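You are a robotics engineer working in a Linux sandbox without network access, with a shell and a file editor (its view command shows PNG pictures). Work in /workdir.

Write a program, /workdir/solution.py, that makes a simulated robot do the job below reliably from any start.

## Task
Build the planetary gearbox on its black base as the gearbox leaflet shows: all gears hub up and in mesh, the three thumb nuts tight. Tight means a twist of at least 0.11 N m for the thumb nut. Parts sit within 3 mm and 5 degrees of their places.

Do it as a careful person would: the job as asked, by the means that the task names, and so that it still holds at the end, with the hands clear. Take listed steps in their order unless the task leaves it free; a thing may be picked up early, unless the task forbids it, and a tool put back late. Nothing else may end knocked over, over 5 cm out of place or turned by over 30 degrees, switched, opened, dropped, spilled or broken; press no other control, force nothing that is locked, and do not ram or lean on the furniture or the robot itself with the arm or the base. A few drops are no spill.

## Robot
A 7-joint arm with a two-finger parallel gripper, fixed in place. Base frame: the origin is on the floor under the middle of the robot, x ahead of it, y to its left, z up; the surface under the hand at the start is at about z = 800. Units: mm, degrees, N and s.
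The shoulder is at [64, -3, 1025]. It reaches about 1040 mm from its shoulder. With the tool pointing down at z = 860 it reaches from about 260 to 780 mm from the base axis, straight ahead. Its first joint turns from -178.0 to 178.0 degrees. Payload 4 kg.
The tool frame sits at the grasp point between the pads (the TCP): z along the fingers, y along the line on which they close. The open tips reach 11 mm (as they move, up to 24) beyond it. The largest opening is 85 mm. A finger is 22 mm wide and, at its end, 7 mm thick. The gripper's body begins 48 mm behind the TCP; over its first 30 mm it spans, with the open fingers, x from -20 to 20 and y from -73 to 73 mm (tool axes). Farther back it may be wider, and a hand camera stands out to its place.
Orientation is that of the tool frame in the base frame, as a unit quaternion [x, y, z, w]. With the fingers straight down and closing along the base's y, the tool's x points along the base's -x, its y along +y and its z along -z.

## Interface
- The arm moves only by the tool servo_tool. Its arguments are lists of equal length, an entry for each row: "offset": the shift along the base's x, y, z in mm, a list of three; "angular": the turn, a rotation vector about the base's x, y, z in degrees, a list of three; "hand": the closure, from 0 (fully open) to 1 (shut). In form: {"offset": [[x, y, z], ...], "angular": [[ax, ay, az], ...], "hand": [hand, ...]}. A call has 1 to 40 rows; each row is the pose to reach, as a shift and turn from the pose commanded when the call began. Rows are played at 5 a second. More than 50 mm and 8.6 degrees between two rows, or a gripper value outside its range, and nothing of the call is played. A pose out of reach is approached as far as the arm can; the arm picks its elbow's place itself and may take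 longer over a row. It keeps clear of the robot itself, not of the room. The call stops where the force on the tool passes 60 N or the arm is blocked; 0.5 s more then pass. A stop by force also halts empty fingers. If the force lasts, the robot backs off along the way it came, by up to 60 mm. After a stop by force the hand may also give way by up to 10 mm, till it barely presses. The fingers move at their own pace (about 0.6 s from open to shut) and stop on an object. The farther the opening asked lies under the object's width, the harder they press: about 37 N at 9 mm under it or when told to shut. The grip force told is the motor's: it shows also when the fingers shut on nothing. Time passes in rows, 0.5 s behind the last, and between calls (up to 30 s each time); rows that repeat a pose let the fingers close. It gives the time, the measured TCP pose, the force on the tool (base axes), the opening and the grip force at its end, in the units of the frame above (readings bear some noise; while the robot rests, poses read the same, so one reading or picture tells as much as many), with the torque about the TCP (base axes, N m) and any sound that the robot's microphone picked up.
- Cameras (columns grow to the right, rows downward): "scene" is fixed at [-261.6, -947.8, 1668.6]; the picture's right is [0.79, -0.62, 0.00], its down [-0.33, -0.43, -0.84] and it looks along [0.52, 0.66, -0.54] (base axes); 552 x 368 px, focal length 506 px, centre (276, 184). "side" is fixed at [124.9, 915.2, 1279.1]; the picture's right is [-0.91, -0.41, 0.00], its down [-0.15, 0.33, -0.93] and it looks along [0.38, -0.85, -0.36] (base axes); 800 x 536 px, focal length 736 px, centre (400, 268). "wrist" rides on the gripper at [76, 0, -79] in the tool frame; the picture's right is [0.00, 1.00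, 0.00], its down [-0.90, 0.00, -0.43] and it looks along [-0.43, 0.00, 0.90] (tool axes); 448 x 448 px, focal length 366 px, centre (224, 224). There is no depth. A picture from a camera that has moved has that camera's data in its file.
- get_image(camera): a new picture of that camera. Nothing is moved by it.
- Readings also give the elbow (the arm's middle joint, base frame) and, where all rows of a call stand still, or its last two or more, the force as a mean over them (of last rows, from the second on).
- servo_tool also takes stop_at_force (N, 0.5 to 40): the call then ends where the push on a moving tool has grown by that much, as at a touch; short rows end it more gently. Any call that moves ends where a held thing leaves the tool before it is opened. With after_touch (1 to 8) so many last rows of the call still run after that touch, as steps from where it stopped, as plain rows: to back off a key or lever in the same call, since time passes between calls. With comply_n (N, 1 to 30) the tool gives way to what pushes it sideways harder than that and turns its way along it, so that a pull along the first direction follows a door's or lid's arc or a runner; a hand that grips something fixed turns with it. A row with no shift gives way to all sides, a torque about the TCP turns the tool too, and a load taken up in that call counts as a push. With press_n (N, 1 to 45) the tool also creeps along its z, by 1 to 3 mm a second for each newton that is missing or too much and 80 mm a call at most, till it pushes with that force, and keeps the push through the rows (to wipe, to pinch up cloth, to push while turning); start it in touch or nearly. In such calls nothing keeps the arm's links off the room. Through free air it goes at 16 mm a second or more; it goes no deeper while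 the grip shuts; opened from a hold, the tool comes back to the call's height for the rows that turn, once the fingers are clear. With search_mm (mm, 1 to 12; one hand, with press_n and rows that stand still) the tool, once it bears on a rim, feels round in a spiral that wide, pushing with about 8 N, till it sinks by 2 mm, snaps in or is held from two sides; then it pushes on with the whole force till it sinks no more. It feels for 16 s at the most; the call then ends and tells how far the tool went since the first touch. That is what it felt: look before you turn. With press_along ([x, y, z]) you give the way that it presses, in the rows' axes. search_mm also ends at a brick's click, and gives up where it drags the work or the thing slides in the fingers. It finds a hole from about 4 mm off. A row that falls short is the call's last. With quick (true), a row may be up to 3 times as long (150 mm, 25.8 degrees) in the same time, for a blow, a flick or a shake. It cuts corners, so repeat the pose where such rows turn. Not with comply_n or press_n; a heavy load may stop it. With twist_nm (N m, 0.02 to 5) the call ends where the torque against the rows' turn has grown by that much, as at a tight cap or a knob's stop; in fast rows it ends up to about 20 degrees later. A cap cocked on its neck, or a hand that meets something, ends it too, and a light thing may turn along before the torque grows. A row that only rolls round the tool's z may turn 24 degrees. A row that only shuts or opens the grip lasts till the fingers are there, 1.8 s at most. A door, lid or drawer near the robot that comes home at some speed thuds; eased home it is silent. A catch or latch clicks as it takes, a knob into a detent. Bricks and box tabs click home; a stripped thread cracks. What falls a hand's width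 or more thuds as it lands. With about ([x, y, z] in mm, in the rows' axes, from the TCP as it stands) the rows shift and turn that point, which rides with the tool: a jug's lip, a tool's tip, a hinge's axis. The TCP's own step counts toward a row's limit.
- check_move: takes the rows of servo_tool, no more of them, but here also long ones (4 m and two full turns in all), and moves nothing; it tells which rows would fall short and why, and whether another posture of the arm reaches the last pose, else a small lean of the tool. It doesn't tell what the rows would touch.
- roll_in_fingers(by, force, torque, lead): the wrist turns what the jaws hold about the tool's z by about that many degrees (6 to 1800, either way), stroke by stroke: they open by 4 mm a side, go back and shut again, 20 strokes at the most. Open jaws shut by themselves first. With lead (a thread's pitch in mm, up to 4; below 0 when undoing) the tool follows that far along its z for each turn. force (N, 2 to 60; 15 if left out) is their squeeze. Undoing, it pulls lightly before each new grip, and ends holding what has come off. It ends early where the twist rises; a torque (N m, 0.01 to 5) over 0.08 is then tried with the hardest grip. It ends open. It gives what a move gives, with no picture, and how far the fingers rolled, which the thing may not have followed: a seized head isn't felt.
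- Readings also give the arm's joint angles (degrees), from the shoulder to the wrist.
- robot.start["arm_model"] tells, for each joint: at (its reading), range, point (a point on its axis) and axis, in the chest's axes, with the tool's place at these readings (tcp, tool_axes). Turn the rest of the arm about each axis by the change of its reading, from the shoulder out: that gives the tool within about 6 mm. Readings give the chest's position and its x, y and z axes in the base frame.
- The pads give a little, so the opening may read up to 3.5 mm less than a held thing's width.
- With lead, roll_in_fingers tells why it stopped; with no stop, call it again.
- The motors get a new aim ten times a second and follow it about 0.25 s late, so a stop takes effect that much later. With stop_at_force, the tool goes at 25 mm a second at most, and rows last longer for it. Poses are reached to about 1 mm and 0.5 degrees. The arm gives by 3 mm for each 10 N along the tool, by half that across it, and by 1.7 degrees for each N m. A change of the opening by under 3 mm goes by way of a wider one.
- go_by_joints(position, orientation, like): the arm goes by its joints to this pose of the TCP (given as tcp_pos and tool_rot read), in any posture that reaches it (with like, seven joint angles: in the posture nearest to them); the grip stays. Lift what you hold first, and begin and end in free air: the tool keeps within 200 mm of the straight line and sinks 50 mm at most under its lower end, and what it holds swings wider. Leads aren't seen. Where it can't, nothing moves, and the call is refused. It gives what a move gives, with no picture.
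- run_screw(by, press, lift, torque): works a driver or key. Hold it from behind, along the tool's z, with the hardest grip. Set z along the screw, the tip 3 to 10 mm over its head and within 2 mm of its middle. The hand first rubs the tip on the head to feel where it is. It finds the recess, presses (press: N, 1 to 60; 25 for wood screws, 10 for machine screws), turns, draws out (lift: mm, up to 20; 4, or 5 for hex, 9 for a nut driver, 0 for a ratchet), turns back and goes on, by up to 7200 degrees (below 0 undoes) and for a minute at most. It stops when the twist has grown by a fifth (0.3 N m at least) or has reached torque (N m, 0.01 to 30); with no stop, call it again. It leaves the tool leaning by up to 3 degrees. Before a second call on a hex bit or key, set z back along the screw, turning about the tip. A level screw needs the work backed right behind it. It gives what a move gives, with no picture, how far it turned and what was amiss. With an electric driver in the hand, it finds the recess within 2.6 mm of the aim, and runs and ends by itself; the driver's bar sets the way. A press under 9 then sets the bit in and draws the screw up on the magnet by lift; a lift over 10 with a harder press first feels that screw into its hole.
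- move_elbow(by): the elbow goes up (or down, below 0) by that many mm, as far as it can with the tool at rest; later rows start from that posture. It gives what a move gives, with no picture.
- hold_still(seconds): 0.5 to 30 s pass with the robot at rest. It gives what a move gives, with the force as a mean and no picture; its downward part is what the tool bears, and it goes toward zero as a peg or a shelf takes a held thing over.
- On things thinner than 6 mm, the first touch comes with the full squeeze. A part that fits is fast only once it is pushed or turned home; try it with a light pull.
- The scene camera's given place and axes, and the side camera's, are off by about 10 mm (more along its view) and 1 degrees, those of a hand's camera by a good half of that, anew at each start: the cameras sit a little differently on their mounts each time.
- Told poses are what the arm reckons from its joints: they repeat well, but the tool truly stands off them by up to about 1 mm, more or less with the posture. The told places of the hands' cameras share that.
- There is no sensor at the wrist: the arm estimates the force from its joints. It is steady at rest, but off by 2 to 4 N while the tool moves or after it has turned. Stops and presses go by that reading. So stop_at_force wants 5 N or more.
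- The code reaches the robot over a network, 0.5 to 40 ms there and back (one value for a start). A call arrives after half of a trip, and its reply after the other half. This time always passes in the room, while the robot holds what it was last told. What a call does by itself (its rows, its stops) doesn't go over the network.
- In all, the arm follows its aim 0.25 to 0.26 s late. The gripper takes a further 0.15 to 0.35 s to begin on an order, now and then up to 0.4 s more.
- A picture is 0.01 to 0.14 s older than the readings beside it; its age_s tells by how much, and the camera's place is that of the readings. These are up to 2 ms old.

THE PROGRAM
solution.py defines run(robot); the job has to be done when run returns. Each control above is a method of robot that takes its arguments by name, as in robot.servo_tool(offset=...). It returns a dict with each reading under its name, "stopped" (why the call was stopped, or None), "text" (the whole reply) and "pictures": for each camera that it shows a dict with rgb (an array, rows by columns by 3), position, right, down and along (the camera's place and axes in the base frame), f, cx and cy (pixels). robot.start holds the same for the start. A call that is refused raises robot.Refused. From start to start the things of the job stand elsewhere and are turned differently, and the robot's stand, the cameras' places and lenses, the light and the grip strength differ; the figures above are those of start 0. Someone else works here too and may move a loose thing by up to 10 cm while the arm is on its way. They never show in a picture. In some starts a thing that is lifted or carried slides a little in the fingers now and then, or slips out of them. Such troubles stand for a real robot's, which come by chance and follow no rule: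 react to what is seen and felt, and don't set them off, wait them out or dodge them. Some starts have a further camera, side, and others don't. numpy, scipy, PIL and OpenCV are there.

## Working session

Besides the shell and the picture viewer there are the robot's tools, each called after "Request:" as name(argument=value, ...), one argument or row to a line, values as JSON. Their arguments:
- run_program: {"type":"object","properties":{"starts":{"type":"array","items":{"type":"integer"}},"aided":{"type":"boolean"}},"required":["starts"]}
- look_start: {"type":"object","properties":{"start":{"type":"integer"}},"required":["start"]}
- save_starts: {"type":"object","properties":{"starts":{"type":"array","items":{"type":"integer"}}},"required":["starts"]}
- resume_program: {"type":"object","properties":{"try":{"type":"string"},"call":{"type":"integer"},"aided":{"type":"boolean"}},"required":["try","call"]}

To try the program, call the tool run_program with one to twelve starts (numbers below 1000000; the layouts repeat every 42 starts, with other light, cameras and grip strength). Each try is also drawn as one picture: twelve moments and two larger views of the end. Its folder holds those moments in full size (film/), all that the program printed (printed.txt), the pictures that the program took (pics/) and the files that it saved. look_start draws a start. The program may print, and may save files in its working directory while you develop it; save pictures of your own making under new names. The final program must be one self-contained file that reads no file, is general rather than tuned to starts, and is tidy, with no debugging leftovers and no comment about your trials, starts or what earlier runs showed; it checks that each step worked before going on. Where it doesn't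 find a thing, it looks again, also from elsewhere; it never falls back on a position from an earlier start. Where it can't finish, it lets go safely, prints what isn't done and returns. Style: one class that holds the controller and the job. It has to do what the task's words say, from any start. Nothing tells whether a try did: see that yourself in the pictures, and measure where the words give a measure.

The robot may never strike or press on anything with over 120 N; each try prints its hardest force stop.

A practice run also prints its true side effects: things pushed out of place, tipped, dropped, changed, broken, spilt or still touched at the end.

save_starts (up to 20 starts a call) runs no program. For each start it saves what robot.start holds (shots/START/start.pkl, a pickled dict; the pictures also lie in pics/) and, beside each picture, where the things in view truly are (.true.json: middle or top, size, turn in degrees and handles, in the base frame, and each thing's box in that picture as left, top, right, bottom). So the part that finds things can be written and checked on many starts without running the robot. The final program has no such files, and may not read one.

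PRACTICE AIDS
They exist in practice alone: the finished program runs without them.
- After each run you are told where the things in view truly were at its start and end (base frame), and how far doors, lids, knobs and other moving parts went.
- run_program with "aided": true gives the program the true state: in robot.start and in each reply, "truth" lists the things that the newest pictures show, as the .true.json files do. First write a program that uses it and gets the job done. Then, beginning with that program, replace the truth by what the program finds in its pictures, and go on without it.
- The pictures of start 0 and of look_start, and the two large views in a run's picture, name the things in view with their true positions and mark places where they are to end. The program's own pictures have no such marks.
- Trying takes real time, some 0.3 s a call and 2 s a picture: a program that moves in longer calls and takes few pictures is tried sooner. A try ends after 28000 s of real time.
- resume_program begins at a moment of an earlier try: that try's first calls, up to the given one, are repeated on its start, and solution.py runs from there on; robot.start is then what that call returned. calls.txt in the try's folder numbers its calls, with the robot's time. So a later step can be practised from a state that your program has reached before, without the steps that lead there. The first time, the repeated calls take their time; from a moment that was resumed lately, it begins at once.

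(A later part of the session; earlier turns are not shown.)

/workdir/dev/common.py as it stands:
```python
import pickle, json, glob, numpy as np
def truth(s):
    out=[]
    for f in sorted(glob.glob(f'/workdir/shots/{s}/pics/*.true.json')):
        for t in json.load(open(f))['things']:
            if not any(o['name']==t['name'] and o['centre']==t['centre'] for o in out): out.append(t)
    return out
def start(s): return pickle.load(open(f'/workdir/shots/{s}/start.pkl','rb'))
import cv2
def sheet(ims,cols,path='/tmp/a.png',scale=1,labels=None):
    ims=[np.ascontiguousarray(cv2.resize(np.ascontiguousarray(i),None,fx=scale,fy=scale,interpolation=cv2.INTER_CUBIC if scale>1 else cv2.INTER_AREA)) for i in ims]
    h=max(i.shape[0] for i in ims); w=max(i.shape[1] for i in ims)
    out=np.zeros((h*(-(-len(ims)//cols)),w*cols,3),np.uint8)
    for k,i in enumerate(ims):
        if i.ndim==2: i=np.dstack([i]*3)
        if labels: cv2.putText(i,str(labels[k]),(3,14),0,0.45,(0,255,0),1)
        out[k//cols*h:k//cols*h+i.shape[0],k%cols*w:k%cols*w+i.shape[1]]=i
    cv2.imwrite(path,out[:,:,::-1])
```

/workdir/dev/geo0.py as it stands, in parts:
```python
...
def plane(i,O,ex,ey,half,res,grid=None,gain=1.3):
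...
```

View /tmp/a.png

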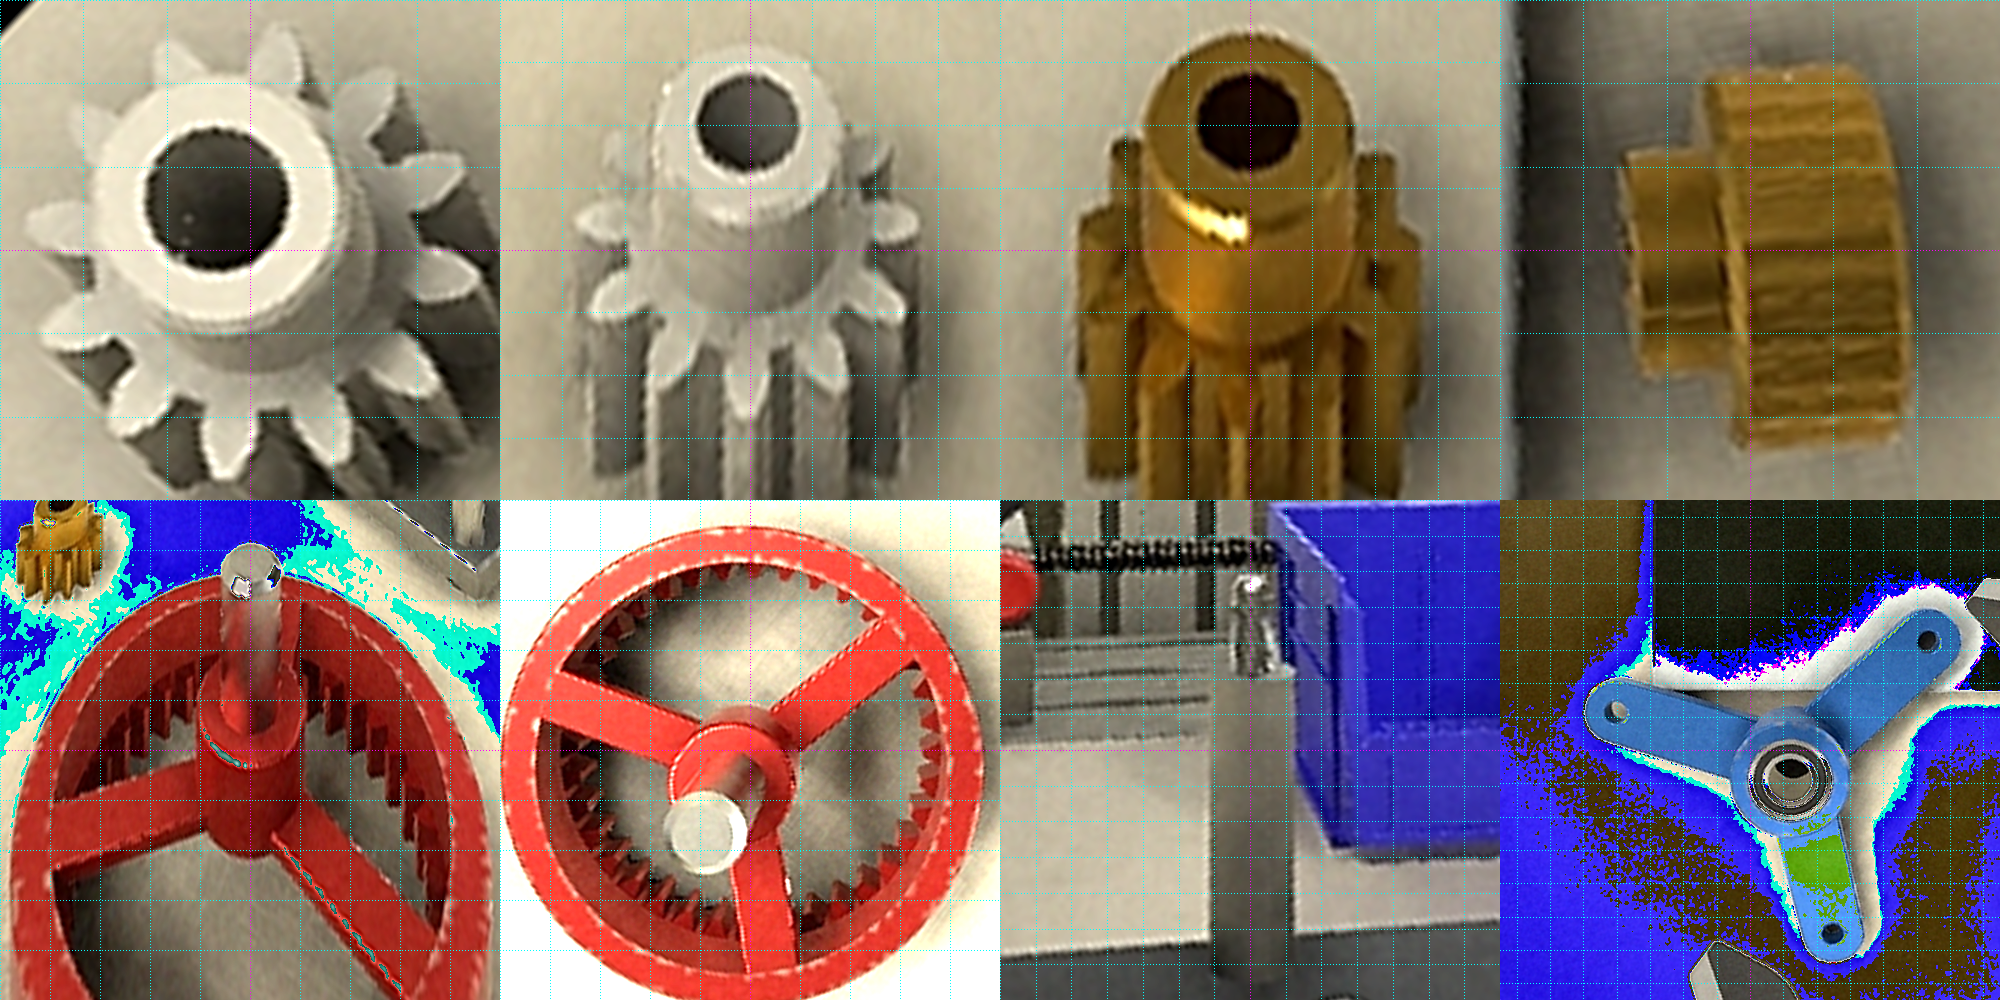

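```bash
cd /workdir/dev; cat > p1_geom.py <<'E'
"""Builds the planetary gearbox: pins, sun gear, planet gears, ring gear, bridge, thumb nuts.

The wrist camera is calibrated on the base's three brass bushes. Parts are then found by
matching the edges of simple solid models to its pictures. Lengths are in mm and angles in
degrees; a pose is a 4 x 4 matrix. A part's own frame has its origin in the middle of its
underside and z up its axis. The base's frame has its origin at the foot of the motor shaft
and x towards the rear post.
"""
import itertools
from types import SimpleNamespace

import cv2
import numpy as np
from scipy import ndimage
from scipy.optimize import least_squares
from scipy.spatial.transform import Rotation

X, Y, Z = np.eye(3)

PLATE_HEIGHT = 65.3          # top of the black plate over the bench
PLATE_BACK, PLATE_FRONT, PLATE_SIDE = 66.3, -51.7, 64.0
BUSH_ANGLES, BUSH_CIRCLE = (60.0, -60.0, 180.0), 24.0
POST_ANGLES, POST_CIRCLE = (0.0, 120.0, -120.0), 55.0
SHOULDER, STUD_TOP, SHAFT_TOP = 40.8, 54.7, 17.7     # heights over the plate
BOARD, RACK = 8.0, 18.0      # heights of the boards and of the pin rack over the bench
BENCH_GUESS = 800.0


# ---------------------------------------------------------------- poses

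def unit(v):
    return v / np.maximum(np.linalg.norm(v, axis=-1, keepdims=True), 1e-9)


def wrap(angle, period=360.0):
    return (angle + period / 2) % period - period / 2


def bearing(v):
    return float(np.degrees(np.arctan2(v[1], v[0])))


def towards(angle):
    """Level unit vector(s) with the given bearing(s)."""
    a = np.radians(angle)
    return np.stack([np.cos(a), np.sin(a), np.zeros_like(a)], axis=-1)


def angle_between(a, b):
    return float(np.degrees(np.arctan2(np.linalg.norm(np.cross(a, b)), np.dot(a, b))))


def shift(v):
    pose = np.eye(4)
    pose[:3, 3] = v
    return pose


def turn(rotation_vector):
    pose = np.eye(4)
    pose[:3, :3] = cv2.Rodrigues(np.radians(np.asarray(rotation_vector, float)))[0]
    return pose


def turn_vector(pose):
    return Rotation.from_matrix(pose[:3, :3]).as_rotvec(degrees=True)


def swing(a, b):
    """The shortest turn that takes direction a to direction b."""
    axis = np.cross(a, b)
    if np.linalg.norm(axis) < 1e-6:
        axis = np.cross(a, X if abs(a[0]) < 0.9 else Y)
    return turn(unit(axis) * angle_between(a, b))


def inverse(pose):
    return np.linalg.inv(pose)


def apply(pose, points):
    return np.asarray(points, float) @ pose[:3, :3].T + pose[:3, 3]


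def origin(pose):
    return pose[:3, 3].copy()


def axis_of(pose):
    return pose[:3, 2].copy()


def tilt_of(pose):
    return angle_between(axis_of(pose), Z)


def spin_of(pose):
    """Bearing of the x axis once the z axis has been swung plumb."""
    plumb = Z if pose[2, 2] > 0 else -Z
    return bearing((swing(axis_of(pose), plumb) @ pose)[:3, 0])


def placed(pose, local_point, at):
    """The pose, shifted so that one of its own points lies at the given place."""
    return shift(at - apply(pose, local_point)) @ pose


def blend(a, b, t):
    pose = turn(t * turn_vector(b @ inverse(a))) @ a
    pose[:3, 3] = (1 - t) * origin(a) + t * origin(b)
    return pose


def tool_attitude(pointing, camera_side):
    """Tool with its fingers along `pointing` and its camera towards that bearing."""
    return swing(-Z, pointing) @ turn(Z * camera_side) @ turn(X * 180)


# ---------------------------------------------------------------- the gripper's shape

def finger_reach(opening):
    """How far the fingertips reach beyond the TCP; they swing on 57.5 mm links."""
    return float(np.sqrt(57.5 ** 2 - (opening / 2 - 5.7) ** 2)) - 33.0


def finger_blocks(opening):
    """Each finger as stacked blocks, each block as eight corners in the tool frame."""
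    tip, pad = finger_reach(opening), opening / 2
    levels = [(tip, 11, pad, pad + 7.5), (tip - 18, 11, pad, pad + 12), (tip - 37, 13.5, pad, pad + 19),
              (tip - 47, 14, pad, pad + 32), (tip - 58, 19.5, min(pad + 1, 30), pad + 35),
              (-66, 19.5, 8, 62 + 0.25 * pad)]
    return [np.array([(sx * half, side * y, z) for z, half, *ys in pair for sx in (-1, 1) for y in ys])
            for side in (-1, 1) for pair in zip(levels, levels[1:])]

E
cat > p2_pics.py <<'E'

# ---------------------------------------------------------------- pictures

def project(view, points, camera=None):
    camera = view.camera if camera is None else camera
    local = (np.asarray(points, float) - camera[:3, 3]) @ camera[:3, :3]
    return local[..., :2] / np.maximum(local[..., 2:], 1.0) * view.f + view.centre


def on_level(view, pixels, height):
    """Where the rays through these pixels meet a level plane."""
    flat = (np.asarray(pixels, float) - view.centre) / view.f
    rays = np.concatenate([flat, np.ones_like(flat[..., :1])], -1) @ view.camera[:3, :3].T
    return origin(view.camera) + rays * (height - view.camera[2, 3]) / np.minimum(rays[..., 2:], -1e-3)


def sample(image, pixels, method=cv2.INTER_LINEAR):
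    """Values of an image at a two-dimensional array of pixel positions; zero outside."""
    return cv2.remap(image, np.clip(pixels, -99, 9999).astype(np.float32), None, method)


def unhidden(view, points):
    """Which points lie inside the picture and are not behind a finger."""
    pixel = np.rint(project(view, points)).astype(int)
    rows, columns = view.clear.shape
    u, v = np.clip(pixel[..., 0], 3, columns - 4), np.clip(pixel[..., 1], 3, rows - 4)
    local = apply(inverse(view.tool), points)
    between = (np.abs(local[..., 1]) < view.opening / 2 - 0.3) & (local[..., 2] < finger_reach(view.opening))
    return (u == pixel[..., 0]) & (v == pixel[..., 1]) & (view.clear[v, u] | between)


def brassiness(image):
    red, green, blue = np.moveaxis(image, -1, 0)
    return (np.minimum(red, 1.4 * green) - blue - np.maximum(red - 1.8 * green, 0)) / (red + blue + 20)


def bush_points(base):
    return apply(base, BUSH_CIRCLE * towards(np.array(BUSH_ANGLES)))


def spot_base(view, height):
    """Rough pose of the base, but for thirds of a turn: three brass spots on a black field."""
    light = view.image.mean(axis=2)
    yellow = view.image[..., :2].mean(axis=2) - view.image[..., 2]
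    dark = 0.42 * np.percentile(light, 90)
    on_black = cv2.medianBlur(light.astype(np.uint8), 41) < dark
    spots = (brassiness(view.image) > 0.22) & (yellow > 0.25 * dark) & on_black & view.clear
    _, _, boxes, _ = cv2.connectedComponentsWithStats(cv2.dilate(spots.astype(np.uint8), np.ones((3, 3))))
    boxes = np.array([box for box in boxes[1:] if 6 <= min(box[2:4]) and max(box[2:4]) <= 45]).reshape(-1, 5)
    boxes = boxes[np.argsort(-boxes[:, 4])[:25]]
    points = on_level(view, boxes[:, :2] + (boxes[:, 2:4] - 1) / 2, height)
    best, best_error = None, 0.12
    for triple in itertools.combinations(points, 3):
        corners = np.array(triple)
        sides = np.linalg.norm(corners - np.roll(corners, 1, axis=0), axis=1) / (BUSH_CIRCLE * np.sqrt(3))
        if abs(sides.mean() - 1) > 0.15 or np.ptp(sides) > best_error:
            continue
        middle = corners.mean(axis=0)
        around = middle + towards(np.arange(0, 360, 10.0))[:, None] * np.array([[35], [40], [45]])
        if np.mean(sample(light, project(view, around)) < dark) > 0.65:
            spin = np.angle(sum(np.exp(3j * np.radians(bearing(middle - c))) for c in corners), deg=True) / 3
            best, best_error = shift(middle) @ turn(Z * spin), np.ptp(sides)
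    return best


def bush_pixel(view, guess):
    """Exact pixel of the middle of a bush near the guessed point, or None."""
    spokes, radii = towards(np.arange(0, 360, 7.5)), np.arange(2.0, 8.1, 0.1)
    yellow = view.image[..., :2].mean(axis=2) - 0.6 * view.image[..., 2]
    terms = np.c_[spokes[:, :2], np.ones(len(spokes))]
    middle = np.array(guess, float)
    for _ in range(4):
        if not unhidden(view, middle + 7 * spokes).all():
            return None
        profile = sample(yellow, project(view, middle + spokes[:, None] * radii[:, None]))
        floor = 0.65 * profile.min(axis=1, keepdims=True) + 0.35 * profile.max(axis=1, keepdims=True)
        weight = np.maximum(profile - floor, 1e-6)
        radius = weight @ radii / weight.sum(axis=1)
        circle = least_squares(lambda q, r=radius: terms @ q - r, [0, 0, 5], loss="cauchy", f_scale=0.15)
        middle[:2] += circle.x[:2]
    good = np.percentile(np.abs(circle.fun), 70) < 0.2 and abs(circle.x[2] - 5) < 0.7
    return project(view, middle) if good else None

E
cat > p4_arm.py <<'E'

class GearboxBuilder:
    """The arm's controller and the job."""

    def __init__(self, robot):
        self.robot = robot
        self.reading = robot.start
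        self.arm = robot.start["arm_model"]
        self.chest = shift(robot.start["chest position"])
        self.chest[:3, :3] = np.array(robot.start["chest axes"]).T
        self.column = apply(self.chest, self.arm["point"][0])
        self.closure = 0.0
        self.mount = inverse(self.tool) @ self.told_camera(robot.start["pictures"]["wrist"])
        self.mount_error = np.eye(4)
        self.base = None
        self.bench = BENCH_GUESS
        self.ground = None
        self.loose = []
        self.fitted = []
        self.held = None

    # ------------------------------------------------------------ the arm

    @property
    def tool(self):
        pose = shift(self.reading["tcp_pos"])
        pose[:3, :3] = Rotation.from_quat(self.reading["tool_rot"]).as_matrix()
        return pose

    @property
    def opening(self):
        return self.reading["gripper_width"]

    def azimuth(self, point):
        return bearing(point - self.column)

    def roll_of(self, pose):
        """Turn of the hand from its middle position, in which the camera is on the far side."""
        return wrap(spin_of(pose) - self.azimuth(apply(pose, -300 * Z)))

    def attitude(self, point, roll=0.0, lean=0.0):
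        """Tool attitude over a point, with the fingers leaning away from the robot."""
        out = self.azimuth(point)
        return tool_attitude(towards(out) * np.sin(np.radians(lean)) - Z * np.cos(np.radians(lean)), out + roll)

    def forward(self, joints):
        """Tool pose at these joint angles, with a point on each joint's axis and its direction."""
        chain, points, axes = self.chest, [], []
        for angle, rest, point, axis in zip(joints, self.arm["at"], self.arm["point"], self.arm["axis"]):
            point, axis = np.array(point), np.array(axis)
            points.append(apply(chain, point))
            axes.append(chain[:3, :3] @ axis)
            chain = chain @ placed(turn(axis * (angle - rest)), point, point)
        tool = shift(self.arm["tcp"])
        tool[:3, :3] = np.array(self.arm["tool_axes"]).T
        return chain @ tool, np.array(points), np.array(axes)

    def posture(self, pose):
        """Joint angles that reach the pose with the elbow up and room to spare, or None."""
        wrist = apply(pose, -300 * Z)
        joints = np.array([self.azimuth(wrist), 35, 0, 80, 0, 65, self.roll_of(pose)])
        moving = [0, 1, 3, 4, 5, 6]
        low, high = np.array(self.arm["range"]).T
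        for _ in range(25):
            now, points, axes = self.forward(joints)
            error = np.r_[(origin(pose) - origin(now)) / 300, np.radians(turn_vector(pose @ inverse(now)))]
            if np.linalg.norm(error) < 1e-3:
                inside = (joints > low + [5, 5, 5, 12, 5, 4, 10]) & (joints < high - [5, 5, 5, 2, 5, 4, 10])
                return joints if inside.all() else None
            jacobian = np.c_[np.cross(axes, origin(now) - points) / 300, axes][moving].T
            step = np.degrees(np.linalg.solve(jacobian.T @ jacobian + 1e-4 * np.eye(6), jacobian.T @ error))
            joints[moving] += step * min(1.0, 25 / np.abs(step).max())
        return None

    def play(self, poses, **options):
        """One servo call through these tool poses; says whether it ran to its end."""
        start = self.tool
        self.reading = self.robot.servo_tool(
            offset=[(origin(p) - origin(start)).tolist() for p in poses],
            angular=[turn_vector(p @ inverse(start)).tolist() for p in poses],
            hand=[self.closure] * len(poses), **options)
        return not self.reading["stopped"]

    def glide(self, *waypoints, speed=200.0, **options):
        """Straight moves through the waypoints; says whether they ran to their end."""
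        rows, last = [], self.tool
        for pose in waypoints:
            count = max(np.linalg.norm(origin(pose) - origin(last)) / (speed / 5),
                        np.linalg.norm(turn_vector(pose @ inverse(last))) / 7.5)
            count = max(1, int(np.ceil(count)))
            rows += [blend(last, pose, (k + 1) / count) for k in range(count)]
            last = pose
        back = inverse(self.tool)
        count = next((k for k, row in enumerate(rows)
                      if k == 40 or np.linalg.norm(turn_vector(row @ back)) > 165), len(rows))
        if not self.play(rows[:count], **options):
            return False
        if np.linalg.norm(origin(self.tool) - origin(rows[count - 1])) > 15:
            return False
        return count == len(rows) or self.glide(*rows[count:], speed=speed * 1.1, **options)

    def sweep(self, start, goal):
        """Waypoints of a straight move on which the hand rolls the way that its joint allows."""
        first, last = self.roll_of(start), self.roll_of(goal)
        count = int(max(abs(last - first) / 45, np.linalg.norm(origin(goal) - origin(start)) / 200)) + 1
        poses = []
        for t in np.arange(1, count) / count:
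            point = (1 - t) * origin(start) + t * origin(goal)
            pointing = unit((1 - t) * axis_of(start) + t * axis_of(goal))
            side = self.azimuth(point - 300 * pointing) + (1 - t) * first + t * last
            poses.append(shift(point) @ tool_attitude(pointing, side))
        return poses + [goal]

    # ------------------------------------------------------------ the camera

    @staticmethod
    def told_camera(picture):
        pose = shift(picture["position"])
        axes = np.array([picture["right"], picture["down"], picture["along"]]).T
        pose[:3, :3] = Rotation.from_matrix(axes).as_matrix()
        return pose

    def look(self):
        picture = self.robot.get_image(camera="wrist")["pictures"]["wrist"]
        told = self.told_camera(picture)
        view = SimpleNamespace(
            image=np.asarray(picture["rgb"], np.float32), told=told, camera=told @ self.mount_error,
            f=picture["f"], centre=np.array([picture["cx"], picture["cy"]]) - 0.5,
            tool=self.tool, opening=self.opening)
        fingers = np.zeros(view.image.shape[:2], np.uint8)
        for block in finger_blocks(view.opening):
            corners = np.rint(project(view, apply(view.tool, block))).astype(np.int32)
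            cv2.fillConvexPoly(fingers, cv2.convexHull(corners), 1)
        view.clear = cv2.dilate(fingers, np.ones((5, 5))) == 0
        return view

    def aimed(self, point, distance, roll=0.0, lean=25.0):
        """Tool pose that has the camera look at a point, leaning further if reach needs it."""
        for extra in (0, 5, 10, 15, 20, 25, -10, -20, -30):
            pose = placed(self.attitude(point, roll, lean + extra), apply(self.mount, distance * Z), point)
            if self.posture(pose) is not None:
                return pose
        return None

    def look_at(self, point, distance, roll=0.0, lean=25.0):
        pose = self.aimed(point, distance, roll, lean)
        if pose is None:
            return None
        self.travel(pose)
        return self.look()

    # ------------------------------------------------------------ the base

    def find_base(self):
        height = BENCH_GUESS + PLATE_HEIGHT
        for reach, azimuth in itertools.product((520, 400, 640), (0, 35, -35, 65, -65)):
            point = self.column * [1, 1, 0] + reach * towards(azimuth) + height * Z
            view = self.look_at(point, 430, lean=35)
            rough = view and spot_base(view, height)
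            if rough is not None and self.calibrate(rough):
                return
        raise RuntimeError("the gearbox base was not found")

    def calibrate(self, rough):
        """Solves for the camera's mounting error and the base's pose from views of the bushes."""
        views, sightings = [], []

        def poses(q):
            return rough @ shift(q[:3]) @ turn(Z * q[3]), shift(q[4:7]) @ turn(q[7:])

        def misfit(q):
            base, error = poses(q)
            bushes = bush_points(base)
            pixels = [project(view, bushes[k], view.told @ error) - pixel for view, k, pixel in sightings]
            return np.r_[np.ravel(pixels), 0.3 * q / [99, 99, 5, 99, 5, 5, 10, 1, 1, 1]]

        q, residue = np.zeros(10), np.inf
        for distance, roll, lean in ((300, 0, 25), (200, 0, 25), (210, -75, 0), (210, -150, 0), (220, -140, 22),
                                     (210, 0, 0), (210, 75, 0), (220, 140, 22), (210, 150, 0), (330, 70, 15)):
            base, self.mount_error = poses(q)
            view = self.look_at(origin(base), distance, roll, lean)
            if view is None:
                continue
            spotted = spot_base(view, base[2, 3])
            if spotted is None and not views:
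                return False
            if spotted is not None:
                base = shift(origin(spotted)) @ turn(Z * (spin_of(base) + wrap(spin_of(spotted) - spin_of(base), 120)))
            pixels = [bush_pixel(view, guess) for guess in bush_points(base)]
            sightings += [(view, k, pixel) for k, pixel in enumerate(pixels) if pixel is not None]
            views.append(view)
            solution = least_squares(misfit, q, loss="soft_l1", f_scale=0.5)
            q, residue = solution.x, np.median(np.abs(solution.fun))
        if len(sightings) < 15 or residue > 0.8:
            self.mount_error = np.eye(4)
            return False
        base, self.mount_error = poses(q)
        self.mount = self.mount @ self.mount_error

        corners = np.array([[(x, y, 0) for x in (PLATE_FRONT + inset, PLATE_BACK - inset)
                             for y in (inset - PLATE_SIDE, PLATE_SIDE - inset)] for inset in (2.5, 4, 6)])
        self.base = min((base @ turn(Z * third) for third in (0, 120, 240)),
                        key=lambda pose: sample(views[0].image, project(views[0], apply(pose, corners))).mean())
        self.bench = self.base[2, 3] - PLATE_HEIGHT
        return True

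E
cat > t_collect.py <<'E'

    def travel(self, pose):
        return self.glide(*self.sweep(self.tool, pose))

import time, pickle
class Dev(GearboxBuilder):
    log=[]; tag='base'; truth=[]
    def look(self):
        v=super().look()
        self.log.append(dict(tag=self.tag,png=cv2.imencode('.png',v.image.astype(np.uint8))[1],told=v.told,tool=v.tool,opening=v.opening,f=v.f,centre=v.centre,joints=self.reading['joint angles']))
        return v
    def travel(self,pose):
        ok=super().travel(pose)
        for t in self.reading.get('truth',[]):
            if not any(o['name']==t['name'] and np.linalg.norm(np.subtract(o['centre'],t['centre']))<3 for o in self.truth): self.truth.append(dict(t,at=len(self.log)))
        e=np.linalg.norm(origin(pose)-origin(self.tool))
        open('log.txt','a').write(f"{self.tag} {ok} {e:.1f} {self.reading['joint angles']} {np.round(self.posture(pose))} {self.reading['stopped']}\n")
def run(robot):
    t=time.time(); d=Dev(robot)
    d.find_base()
    t1=time.time()-t
    d.tag='survey'
    for x,ys in ((-100,(-380,-230,-80,80,230,380)),(70,(380,230,80,-80,-230,-380))):
        for y in ys: d.look_at(apply(d.base,[x,y,-PLATE_HEIGHT]),330)
    parts=[p for p in d.truth if p['name'] in ('planet pin','planet gear','sun gear','ring gear','bearing bridge','thumb nut')]
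    pick=[p for p in parts if p['tilt']>12]
    rng=np.random.default_rng()
    pick+=[parts[i] for i in rng.permutation(len(parts))[:2]]
    for p in sorted(pick,key=lambda p:p['centre'][1]):
        d.tag=('close',p['name'],tuple(p['centre'])); c=np.array(p['centre'])
        d.look_at(c,255); d.look_at(c,265,roll=rng.choice([-70,70]),lean=0)
    pickle.dump(dict(log=d.log,truth=d.truth,base=d.base,err=d.mount_error,mount=d.mount),open('D.pkl','wb'))
    print(origin(d.base).round(1),round(spin_of(d.base),2),origin(d.mount_error).round(1),turn_vector(d.mount_error).round(2),round(t1),round(time.time()-t),time.strftime('%X'))
E
cat p1_geom.py p2_pics.py p4_arm.py t_collect.py > ../solution.py
cd ..; python3 -c "
import sys; sys.path.insert(0,'dev')
from common import *
from solution import *
P=pickle.load(open('runs/005_start0/P.pkl','rb'))
class R: 
    start=start(0)
    def get_image(s,camera): return {'pictures':{'wrist':s.p}}
r=R(); g=GearboxBuilder(r)
print(g.posture(g.tool), g.roll_of(g.tool), g.mount.round(2))
print(g.forward([1.9, 48.7, -7.2, 53.0, 2.0, 103.3, 172.2])[0].round(2),P[0][2])
ims=[]
for i in (0,1,2,9,29,31,33):
    r.p=P[i][1]; g.reading={'tcp_pos':P[i][2],'tool_rot':P[i][3],'gripper_width':P[i][4]}
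    x=np.load('dev/x0.npy')[5:]; g.mount_error=shift(x[:3])@turn(x[3:])
    v=g.look(); b=spot_base(v,865); print(i,None if b is None else (origin(b),spin_of(b),[bush_pixel(v,p) for p in bush_points(b)]))
    im=v.image.astype(np.uint8); im[cv2.morphologyEx(v.clear.astype(np.uint8),cv2.MORPH_GRADIENT,np.ones((2,2)))>0]=(0,255,0); ims.append(im[200:])
sheet([ims[0]]+ims[4:],2)
for reach in (250,400,520,640,720):
  for a in ((430,0,35),(210,150,0),(220,140,22),(210,0,0),(330,70,15)):
    p=g.aimed(np.array([60+reach,0,865.]),*a); print(reach,a,None if p is None else (origin(p).round(),g.posture(p).round()))
"; (for i in $(seq 12); do sleep 10; top -bn1 | head -12 | tail -6; done > /tmp/top.txt 2>&1 &)
```

```text
[5.22655806e+01 1.48083560e+01 0.00000000e+00 8.02298436e+01
 3.55913558e-03 8.49720585e+01 1.27741123e+02] 127.55364422090173 [[ -0.    -0.9   -0.43  76.4 ]
 [  1.     0.    -0.     0.3 ]
 [  0.    -0.43   0.9  -78.4 ]
 [  0.     0.     0.     1.  ]]
[[-9.1000e-01  0.0000e+00 -4.2000e-01  5.4951e+02]
 [-0.0000e+00  1.0000e+00  0.0000e+00  5.4240e+01]
 [ 4.2000e-01  0.0000e+00 -9.1000e-01  9.6100e+02]
 [ 0.0000e+00  0.0000e+00  0.0000e+00  1.0000e+00]] [549.3, 54.4, 960.9]
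0 (array([512.538909  ,  54.79787068, 865.        ]), -0.009300921172870432, [array([255.71725896, 235.70923633]), array([184.81133986, 235.41743714]), array([220.59848311, 174.06191158])])
1 (array([512.48648425,  54.58202443, 865.        ]), -0.2566182671252066, [array([254.2495798 , 234.62258518]), array([184.62863586, 234.28182174]), array([219.65785622, 176.78211536])])
2 (array([512.43660216,  54.70107092, 865.        ]), -0.17545562651324964, [array([253.15253703, 231.29845402]), array([184.6022798 , 231.02957876]), array([218.77549093, 185.1689127 ])])
9 (array([513.94393621,  54.63296554, 865.        ]), -0.005488618586190656, [array([243.00690014, 218.52274351]), array([189.76204057, 260.73280254]), array([186.09738548, 221.33041069])])
29 None
31 None
33 None
250 (430, 0, 35) (array([ 277.,   -0., 1192.]), array([ -1., -31.,   0., 105.,  -0.,  81.,   1.]))
250 (210, 150, 0) (array([298.,   7., 976.]), array([  1.,  -5.,   0., 125.,   0.,  60., 149.]))
250 (220, 140, 22) (array([271.,  12., 980.]), array([  4., -18.,   0., 135.,   1.,  51., 135.]))
250 (210, 0, 0) (array([324.,   0., 976.]), array([ -0.,  -1.,   0., 121.,   0.,  59.,   0.]))
250 (330, 70, 15) (array([ 275.,   61., 1083.]), array([ 24., -23.,   0., 119.,   6.,  71.,  45.]))
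400 (430, 0, 35) (array([ 371.,   -0., 1181.]), array([ -1., -25.,   0., 110.,  -0.,  60.,   1.]))
400 (210, 150, 0) (array([448.,   7., 976.]), array([  1.,  15.,   0., 102.,   0.,  62., 149.]))
400 (220, 140, 22) (array([402.,  12., 971.]), array([  3.,  -4.,   0., 130.,   2.,  32., 136.]))
400 (210, 0, 0) (array([474.,   0., 976.]), array([-0., 18.,  0., 98.,  0., 64.,  0.]))
400 (330, 70, 15) (array([ 425.,   61., 1083.]), array([ 12.,  -2.,   0., 104.,   3.,  64.,  57.]))
520 (430, 0, 35) (array([ 491.,   -0., 1181.]), array([ -0.,  -8.,   0., 100.,  -0.,  54.,   0.]))
520 (210, 150, 0) (array([568.,   7., 976.]), array([  1.,  30.,   0.,  79.,   0.,  71., 149.]))
520 (220, 140, 22) (array([522.,  12., 971.]), array([  2.,  12.,   0., 113.,   1.,  33., 137.]))
520 (210, 0, 0) (array([594.,   0., 976.]), array([-0., 34.,  0., 73.,  0., 73.,  0.]))
520 (330, 70, 15) (array([ 545.,   61., 1083.]), array([ 8., 14.,  0., 86.,  2., 66., 61.]))
640 (430, 0, 35) (array([ 611.,   -0., 1181.]), array([-0.,  8.,  0., 83., -0., 54.,  0.]))
640 (210, 150, 0) (array([688.,   7., 976.]), array([  0.,  48.,   0.,  45.,   0.,  87., 150.]))
640 (220, 140, 22) (array([642.,  12., 971.]), array([  1.,  26.,   0.,  91.,   1.,  41., 138.]))
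640 (210, 0, 0) (array([714.,   0., 976.]), array([-0., 54.,  0., 34.,  0., 92.,  0.]))
640 (330, 70, 15) (array([ 665.,   61., 1083.]), array([ 7., 31.,  0., 60.,  2., 74., 63.]))
720 (430, 0, 35) (array([ 691.,   -0., 1181.]), array([-0., 19.,  0., 68., -0., 57.,  0.]))
720 (210, 150, 0) (array([758.,   7., 975.]), array([  0.,  59.,   0.,  24.,   0.,  92., 150.]))
720 (220, 140, 22) (array([722.,  12., 971.]), array([  1.,  36.,   0.,  73.,   1.,  48., 139.]))
720 (210, 0, 0) (array([774.,   0., 977.]), array([-0., 55.,  0., 31., -0., 83.,  0.]))
720 (330, 70, 15) (array([ 745.,   61., 1083.]), array([ 6., 45.,  0., 33.,  1., 86., 64.]))
```

View /tmp/a.png

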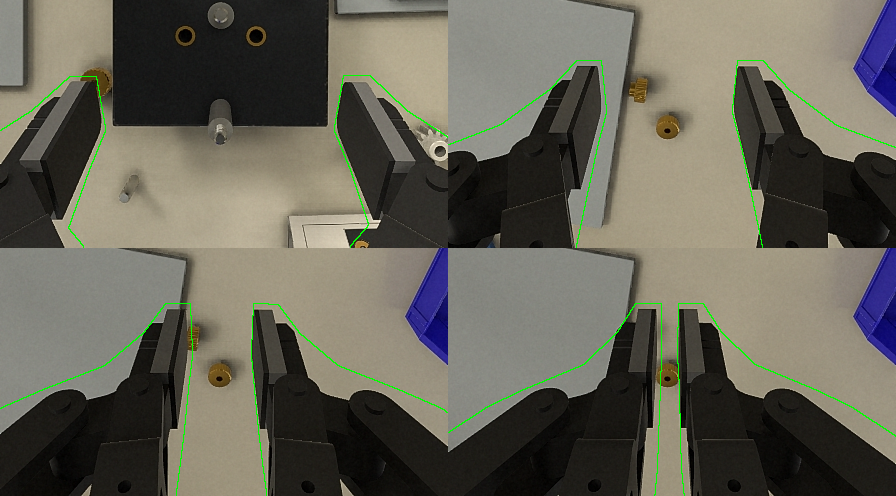

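Request:
run_program(
  starts=[0,2,5],
  aided=true,
)

```text
start 0: the program ran to its end; ended at 68 s after 59 calls; force stops 0; side effects: none; picture: runs/006_start0/film.png
truly, at the start (base frame, mm): planet pin middle [613.0, 271.0, 815.0], turned 111.0 degrees; planet gear middle [348.0, 185.0, 810.0], turned 53.0 degrees; planet pin middle [608.0, 155.0, 815.0], turned -41.0 degrees; planet gear middle [604.0, 431.0, 810.0], turned 43.0 degrees; planet pin middle [638.0, -11.0, 815.0], turned -40.0 degrees; planet gear middle [609.0, 213.0, 810.0], turned -77.0 degrees; sun gear middle [366.0, 83.0, 810.0], turned 170.0 degrees; ring gear middle [369.0, -16.0, 834.0], turned -81.0 degrees; bearing bridge middle [405.0, -379.0, 815.0], turned 73.0 degrees; thumb nut middle [613.0, -202.0, 807.0], turned 119.0 degrees; thumb nut middle [562.0, -37.0, 807.0], turned 79.0 degrees; thumb nut middle [579.0, -165.0, 811.0], turned -86.0 degrees; gear board middle [452.0, 260.0, 809.0], turned -88.0 degrees; gearbox base middle [520.0, 55.0, 860.0], turned -90.0 degrees
truly, at the end (base frame, mm): planet pin middle [613.0, 271.0, 815.0], turned 111.0 degrees; planet gear middle [348.0, 185.0, 810.0], turned 53.0 degrees; planet pin middle [608.0, 155.0, 815.0], turned -41.0 degrees; planet gear middle [604.0, 431.0, 810.0], turned 43.0 degrees; planet pin middle [638.0, -11.0, 815.0], turned -40.0 degrees; planet gear middle [609.0, 213.0, 810.0], turned -77.0 degrees; sun gear middle [366.0, 83.0, 810.0], turned 170.0 degrees; ring gear middle [369.0, -16.0, 834.0], turned -81.0 degrees; bearing bridge middle [405.0, -379.0, 815.0], turned 73.0 degrees; thumb nut middle [613.0, -202.0, 807.0], turned 119.0 degrees; thumb nut middle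 [562.0, -37.0, 807.0], turned 79.0 degrees; thumb nut middle [579.0, -165.0, 811.0], turned -86.0 degrees; gearbox base middle [520.0, 55.0, 860.0], turned -90.0 degrees; gear board middle [452.0, 260.0, 809.0], turned -88.0 degrees; ring board middle [470.0, -227.0, 804.0], turned -90.0 degrees
truly, parts that move: vise release button slides from 0 (shut) to 6 (open) mm: -0 at the start, -0 to -0 on the way, -0 at the end; vise handle turns from 0 (shut) to 360 (open) degrees: 0 at the start, 0 to 0 on the way, 0 at the end
[512.8  55.3 865.1] -0.2 [  1.2   2.  -14.5] [-0.18  0.17 -0.02] 29 65 21:41:11

start 2: the program ran to its end; ended at 75 s after 63 calls; force stops 0; side effects: none; picture: runs/006_start2/film.png
truly, at the start (base frame, mm): planet pin middle [573.0, 104.0, 815.0], turned 158.0 degrees; planet gear middle [507.0, 85.0, 810.0], turned -29.0 degrees; planet pin middle [761.0, -40.0, 815.0], turned 120.0 degrees; planet gear middle [507.0, 32.0, 810.0], turned -15.0 degrees; planet pin middle [486.0, -27.0, 815.0], turned -31.0 degrees; planet gear middle [702.0, 306.0, 810.0], turned 162.0 degrees; sun gear middle [577.0, 150.0, 815.0], turned -86.0 degrees; ring gear middle [521.0, -217.0, 839.0], turned -125.0 degrees; bearing bridge middle [553.0, -419.0, 817.0], turned -40.0 degrees; thumb nut middle [764.0, -200.0, 807.0], turned -42.0 degrees; thumb nut middle [734.0, -317.0, 810.0], turned 99.0 degrees; thumb nut middle [819.0, -219.0, 807.0], turned -156.0 degrees
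truly, at the end (base frame, mm): planet pin middle [573.0, 104.0, 815.0], turned 158.0 degrees; planet gear middle [507.0, 85.0, 810.0], turned -29.0 degrees; planet pin middle [761.0, -40.0, 815.0], turned 120.0 degrees; planet gear middle [507.0, 32.0, 810.0], turned -15.0 degrees; planet pin middle [486.0, -27.0, 815.0], turned -31.0 degrees; planet gear middle [702.0, 306.0, 810.0], turned 162.0 degrees; sun gear middle [577.0, 150.0, 815.0], turned -86.0 degrees; ring gear middle [521.0, -217.0, 839.0], turned -125.0 degrees; bearing bridge middle [553.0, -419.0, 817.0], turned -40.0 degrees; thumb nut middle [764.0, -200.0, 807.0], turned -42.0 degrees; thumb nut middle [734.0, -317.0, 810.0], turned 99.0 degrees; thumb nut middle [819.0, -219.0, 807.0], turned -156.0 degrees; gear board middle [640.0, 125.0, 809.0], turned -90.0 degrees; gearbox base middle [670.0, -95.0, 860.0], turned -90.0 degrees; gearbox leaflet middle [906.0, 155.0, 933.0], turned -96.0 degrees
[663.5 -94.2 864.5] 0.06 [-1.1  2.   0.7] [ 0.1   0.72 -0.22] 30 78 21:41:25

start 5: the program ran to its end; ended at 67 s after 57 calls; force stops 0; side effects: none; picture: runs/006_start5/film.png
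truly, at the start (base frame, mm): planet pin middle [431.0, 520.0, 815.0], turned 39.0 degrees; planet gear middle [318.0, 565.0, 818.0], turned -9.0 degrees; planet pin middle [491.0, 377.0, 815.0], turned 10.0 degrees; planet gear middle [469.0, 643.0, 810.0], turned 165.0 degrees; planet pin middle [237.0, 421.0, 815.0], turned -4.0 degrees; planet gear middle [473.0, 283.0, 810.0], turned -75.0 degrees; sun gear middle [201.0, 473.0, 810.0], turned 116.0 degrees; ring gear middle [230.0, 232.0, 839.0], turned 19.0 degrees; bearing bridge middle [269.0, -7.0, 817.0], turned -32.0 degrees; thumb nut middle [472.0, 346.0, 807.0], turned 95.0 degrees; thumb nut middle [382.0, 40.0, 815.0], turned -154.0 degrees; thumb nut middle [473.0, 179.0, 807.0], turned 76.0 degrees; gearbox base middle [370.0, 355.0, 860.0], turned -90.0 degrees; gear board middle [344.0, 616.0, 809.0], turned -91.0 degrees; ring board middle [324.0, 109.0, 804.0], turned -93.0 degrees
truly, at the end (base frame, mm): planet pin middle [431.0, 520.0, 815.0], turned 39.0 degrees; planet gear middle [318.0, 565.0, 818.0], turned -9.0 degrees; planet pin middle [491.0, 377.0, 815.0], turned 10.0 degrees; planet gear middle [469.0, 643.0, 810.0], turned 165.0 degrees; planet pin middle [237.0, 421.0, 815.0], turned -4.0 degrees; planet gear middle [473.0, 283.0, 810.0], turned -75.0 degrees; sun gear middle [201.0, 473.0, 810.0], turned 116.0 degrees; ring gear middle [230.0, 232.0, 839.0], turned 19.0 degrees; bearing bridge middle [269.0, -7.0, 817.0], turned -32.0 degrees; thumb nut middle [472.0, 346.0, 807.0], turned 95.0 degrees; thumb nut middle [382.0, 40.0, 815.0], turned -154.0 degrees; thumb nut middle [473.0, 179.0, 807.0], turned 76.0 degrees; gearbox base middle [370.0, 355.0, 860.0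], turned -90.0 degrees; parts bin middle [682.0, 239.0, 838.0], turned -92.0 degrees; gearbox leaflet middle [624.0, 582.0, 933.0], turned -88.0 degrees; ring board middle [324.0, 109.0, 804.0], turned -93.0 degrees
truly, parts that move: vise handle turns from 0 (shut) to 360 (open) degrees: 0 at the start, 0 to 0 on the way, 0 at the end
[362.8 356.  866. ] -0.21 [-0.8  2.2  7.4] [-0.28  0.36 -0.17] 30 67 21:41:11
```

```bash
cd /workdir; head -18 /tmp/top.txt; ls runs; cat runs/*_start2/log.txt
```

```text
  PID USER      PR  NI    VIRT    RES    SHR S  %CPU  %MEM     TIME+ COMMAND
  439 root      20   0   21444  15736   5556 S   5.0   0.4   0:07.34 python3.13
    1 root      10 -10   65184  13060   9888 S   0.0   0.3   0:05.35 process_a+
    2 root      20   0       0      0      0 S   0.0   0.0   0:00.00 kthreadd
    3 root      20   0       0      0      0 S   0.0   0.0   0:00.00 pool_work+
    4 root       0 -20       0      0      0 I   0.0   0.0   0:00.00 kworker/R+
  PID USER      PR  NI    VIRT    RES    SHR S  %CPU  %MEM     TIME+ COMMAND
    1 root      10 -10   64668  12588   9888 S   0.0   0.3   0:05.36 process_a+
    2 root      20   0       0      0      0 S   0.0   0.0   0:00.00 kthreadd
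    3 root      20   0       0      0      0 S   0.0   0.0   0:00.00 pool_work+
    4 root       0 -20       0      0      0 I   0.0   0.0   0:00.00 kworker/R+
    5 root       0 -20       0      0      0 I   0.0   0.0   0:00.00 kworker/R+
  PID USER      PR  NI    VIRT    RES    SHR S  %CPU  %MEM     TIME+ COMMAND
    1 root      10 -10   64668  12588   9888 S   0.0   0.3   0:05.38 process_a+
    2 root      20   0       0      0      0 S   0.0   0.0   0:00.00 kthreadd
    3 root      20   0       0      0      0 S   0.0   0.0   0:00.00 pool_work+
    4 root       0 -20       0      0      0 I   0.0   0.0   0:00.00 kworker/R+
    5 root       0 -20       0      0      0 I   0.0   0.0   0:00.00 kworker/R+
004_start0
005_start0
006_start0
006_start2
006_start5
base True 1.1 [-14.2, -8.1, -11.3, 99.4, -4.0, 53.4, 3.9] [ -0.  -8.   0. 100.  -0.  54.   0.] None
base True 0.7 [-16.3, 20.3, -10.7, 84.6, 5.6, 50.4, -4.1] [-9. 20.  0. 85. -0. 50.  0.] None
base True 1.3 [-14.7, 25.6, -8.7, 95.9, 7.6, 34.0, -6.6] [-9. 25.  0. 96. -0. 33.  0.] None
base True 0.8 [-6.2, 45.9, 10.5, 50.4, -7.6, 84.1, -69.5] [-10.  46.   0.  50.   0.  84. -74.] None
base True 0.3 [2.0, 44.1, 27.0, 56.8, -18.6, 82.6, -138.6] [ -10.   43.    0.   56.    0.   81. -149.] None
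base True 1.1 [6.9, 23.8, 24.5, 97.5, -18.2, 39.9, -122.7] [ -11.   23.    0.   97.   -1.   38. -138.] None
base True 0.9 [-11.1, 47.9, -5.8, 46.6, 4.4, 85.7, -2.2] [-9. 48.  0. 47.  0. 85.  0.] None
base True 0.5 [-15.6, 47.4, -20.6, 50.1, 15.1, 84.5, 65.9] [-8. 46.  0. 50.  0. 84. 74.] None
base True 0.3 [-32.6, 27.8, -37.0, 95.6, 28.7, 42.4, 115.2] [ -8.  23.   0.  97.   1.  38. 138.] None
base True 0.6 [-23.1, 48.0, -37.4, 54.3, 26.9, 85.0, 134.5] [ -8.  43.   0.  56.   0.  81. 149.] None
base True 1.5 [-15.3, 28.5, -23.8, 66.7, 15.5, 72.7, 53.7] [-2. 26.  0. 68.  2. 71. 63.] None
survey True 1.2 [-40.9, 31.9, 3.7, 72.4, -2.6, 50.5, 1.5] [-43.  32.   0.  72.   0.  51.  -0.] None
survey True 0.9 [-33.5, 20.2, -1.5, 91.2, 1.2, 43.8, -1.0] [-33.  20.   0.  91.   0.  44.  -0.] None
survey True 0.7 [-24.3, 11.8, -6.7, 102.9, 2.9, 40.4, -2.8] [-19.  12.   0. 103.   0.  40.  -0.] None
survey True 1.0 [-13.4, 8.6, -14.0, 107.3, 4.4, 39.6, -4.6] [ -1.   8.   0. 108.   0.  39.  -0.] None
survey True 1.5 [-2.5, 11.3, -20.7, 104.5, 6.9, 40.0, -6.0] [ 15.  10.   0. 105.   0.  40.  -0.] None
survey True 1.0 [11.2, 19.8, -25.8, 94.0, 15.1, 44.1, -13.1] [30. 17.  0. 95.  0. 42. -0.] None
survey True 1.1 [13.2, 39.6, -20.6, 61.2, 17.0, 56.5, -9.4] [23. 38.  0. 61.  0. 56. -0.] None
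survey True 1.3 [1.5, 32.7, -17.9, 72.4, 13.7, 51.4, -9.3] [12. 31.  0. 73.  0. 51. -0.] None
survey True 0.6 [-10.4, 30.8, -15.9, 75.7, 12.0, 49.7, -8.7] [-1. 30.  0. 76.  0. 49. -0.] None
survey True 0.8 [-20.8, 33.6, -11.6, 70.2, 9.1, 52.1, -5.7] [-14.  33.   0.  71.   0.  52.  -0.] None
survey True 1.1 [-28.5, 40.8, -7.3, 56.4, 7.1, 58.1, -4.4] [-26.  41.   0.  57.   0.  58.  -0.] None
survey True 1.1 [-36.3, 57.6, -6.9, 22.6, 6.4, 75.1, -1.6] [-35.  57.   0.  25.   0.  74.  -0.] None
('close', 'bearing bridge', (553.0, -419.0, 817.0)) True 1.0 [-44.5, 29.3, -6.4, 88.1, 5.5, 37.9, -4.2] [-40.  29.   0.  88.   0.  38.  -0.] None
('close', 'bearing bridge', (553.0, -419.0, 817.0)) True 1.2 [-40.9, 56.3, 11.1, 28.6, -9.1, 95.6, -64.4] [-44.  56.   0.  29.  -0.  95. -67.] None
('close', 'thumb nut', (734.0, -317.0, 810.0)) True 1.7 [-28.8, 42.6, -7.4, 65.3, 7.5, 47.6, -4.4] [-25.  42.   0.  66.   0.  47.  -0.] None
('close', 'thumb nut', (734.0, -317.0, 810.0)) True 1.2 [-27.4, 60.5, 6.9, 21.4, -7.1, 88.0, -65.5] [-28.  61.   0.  21.  -1.  88. -67.] None
('close', 'planet pin', (573.0, 104.0, 815.0)) True 0.5 [-5.2, 16.0, -20.9, 111.2, 13.7, 28.9, -12.8] [ 12.  15.   0. 111.   0.  29.  -0.] None
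('close', 'planet pin', (573.0, 104.0, 815.0)) True 0.8 [5.1, 34.6, -4.5, 71.8, 2.8, 73.6, -68.0] [  7.  34.   0.  72.   0.  74. -66.] None
('close', 'sun gear', (577.0, 150.0, 815.0)) True 0.7 [-1.1, 18.2, -22.3, 107.9, 15.4, 31.3, -13.8] [ 16.  16.   0. 109.   0.  30.  -0.] None
('close', 'sun gear', (577.0, 150.0, 815.0)) True 0.9 [10.7, 36.6, -3.4, 68.2, 2.5, 75.1, -68.1] [ 12.  36.   0.  68.   0.  75. -66.] None
```

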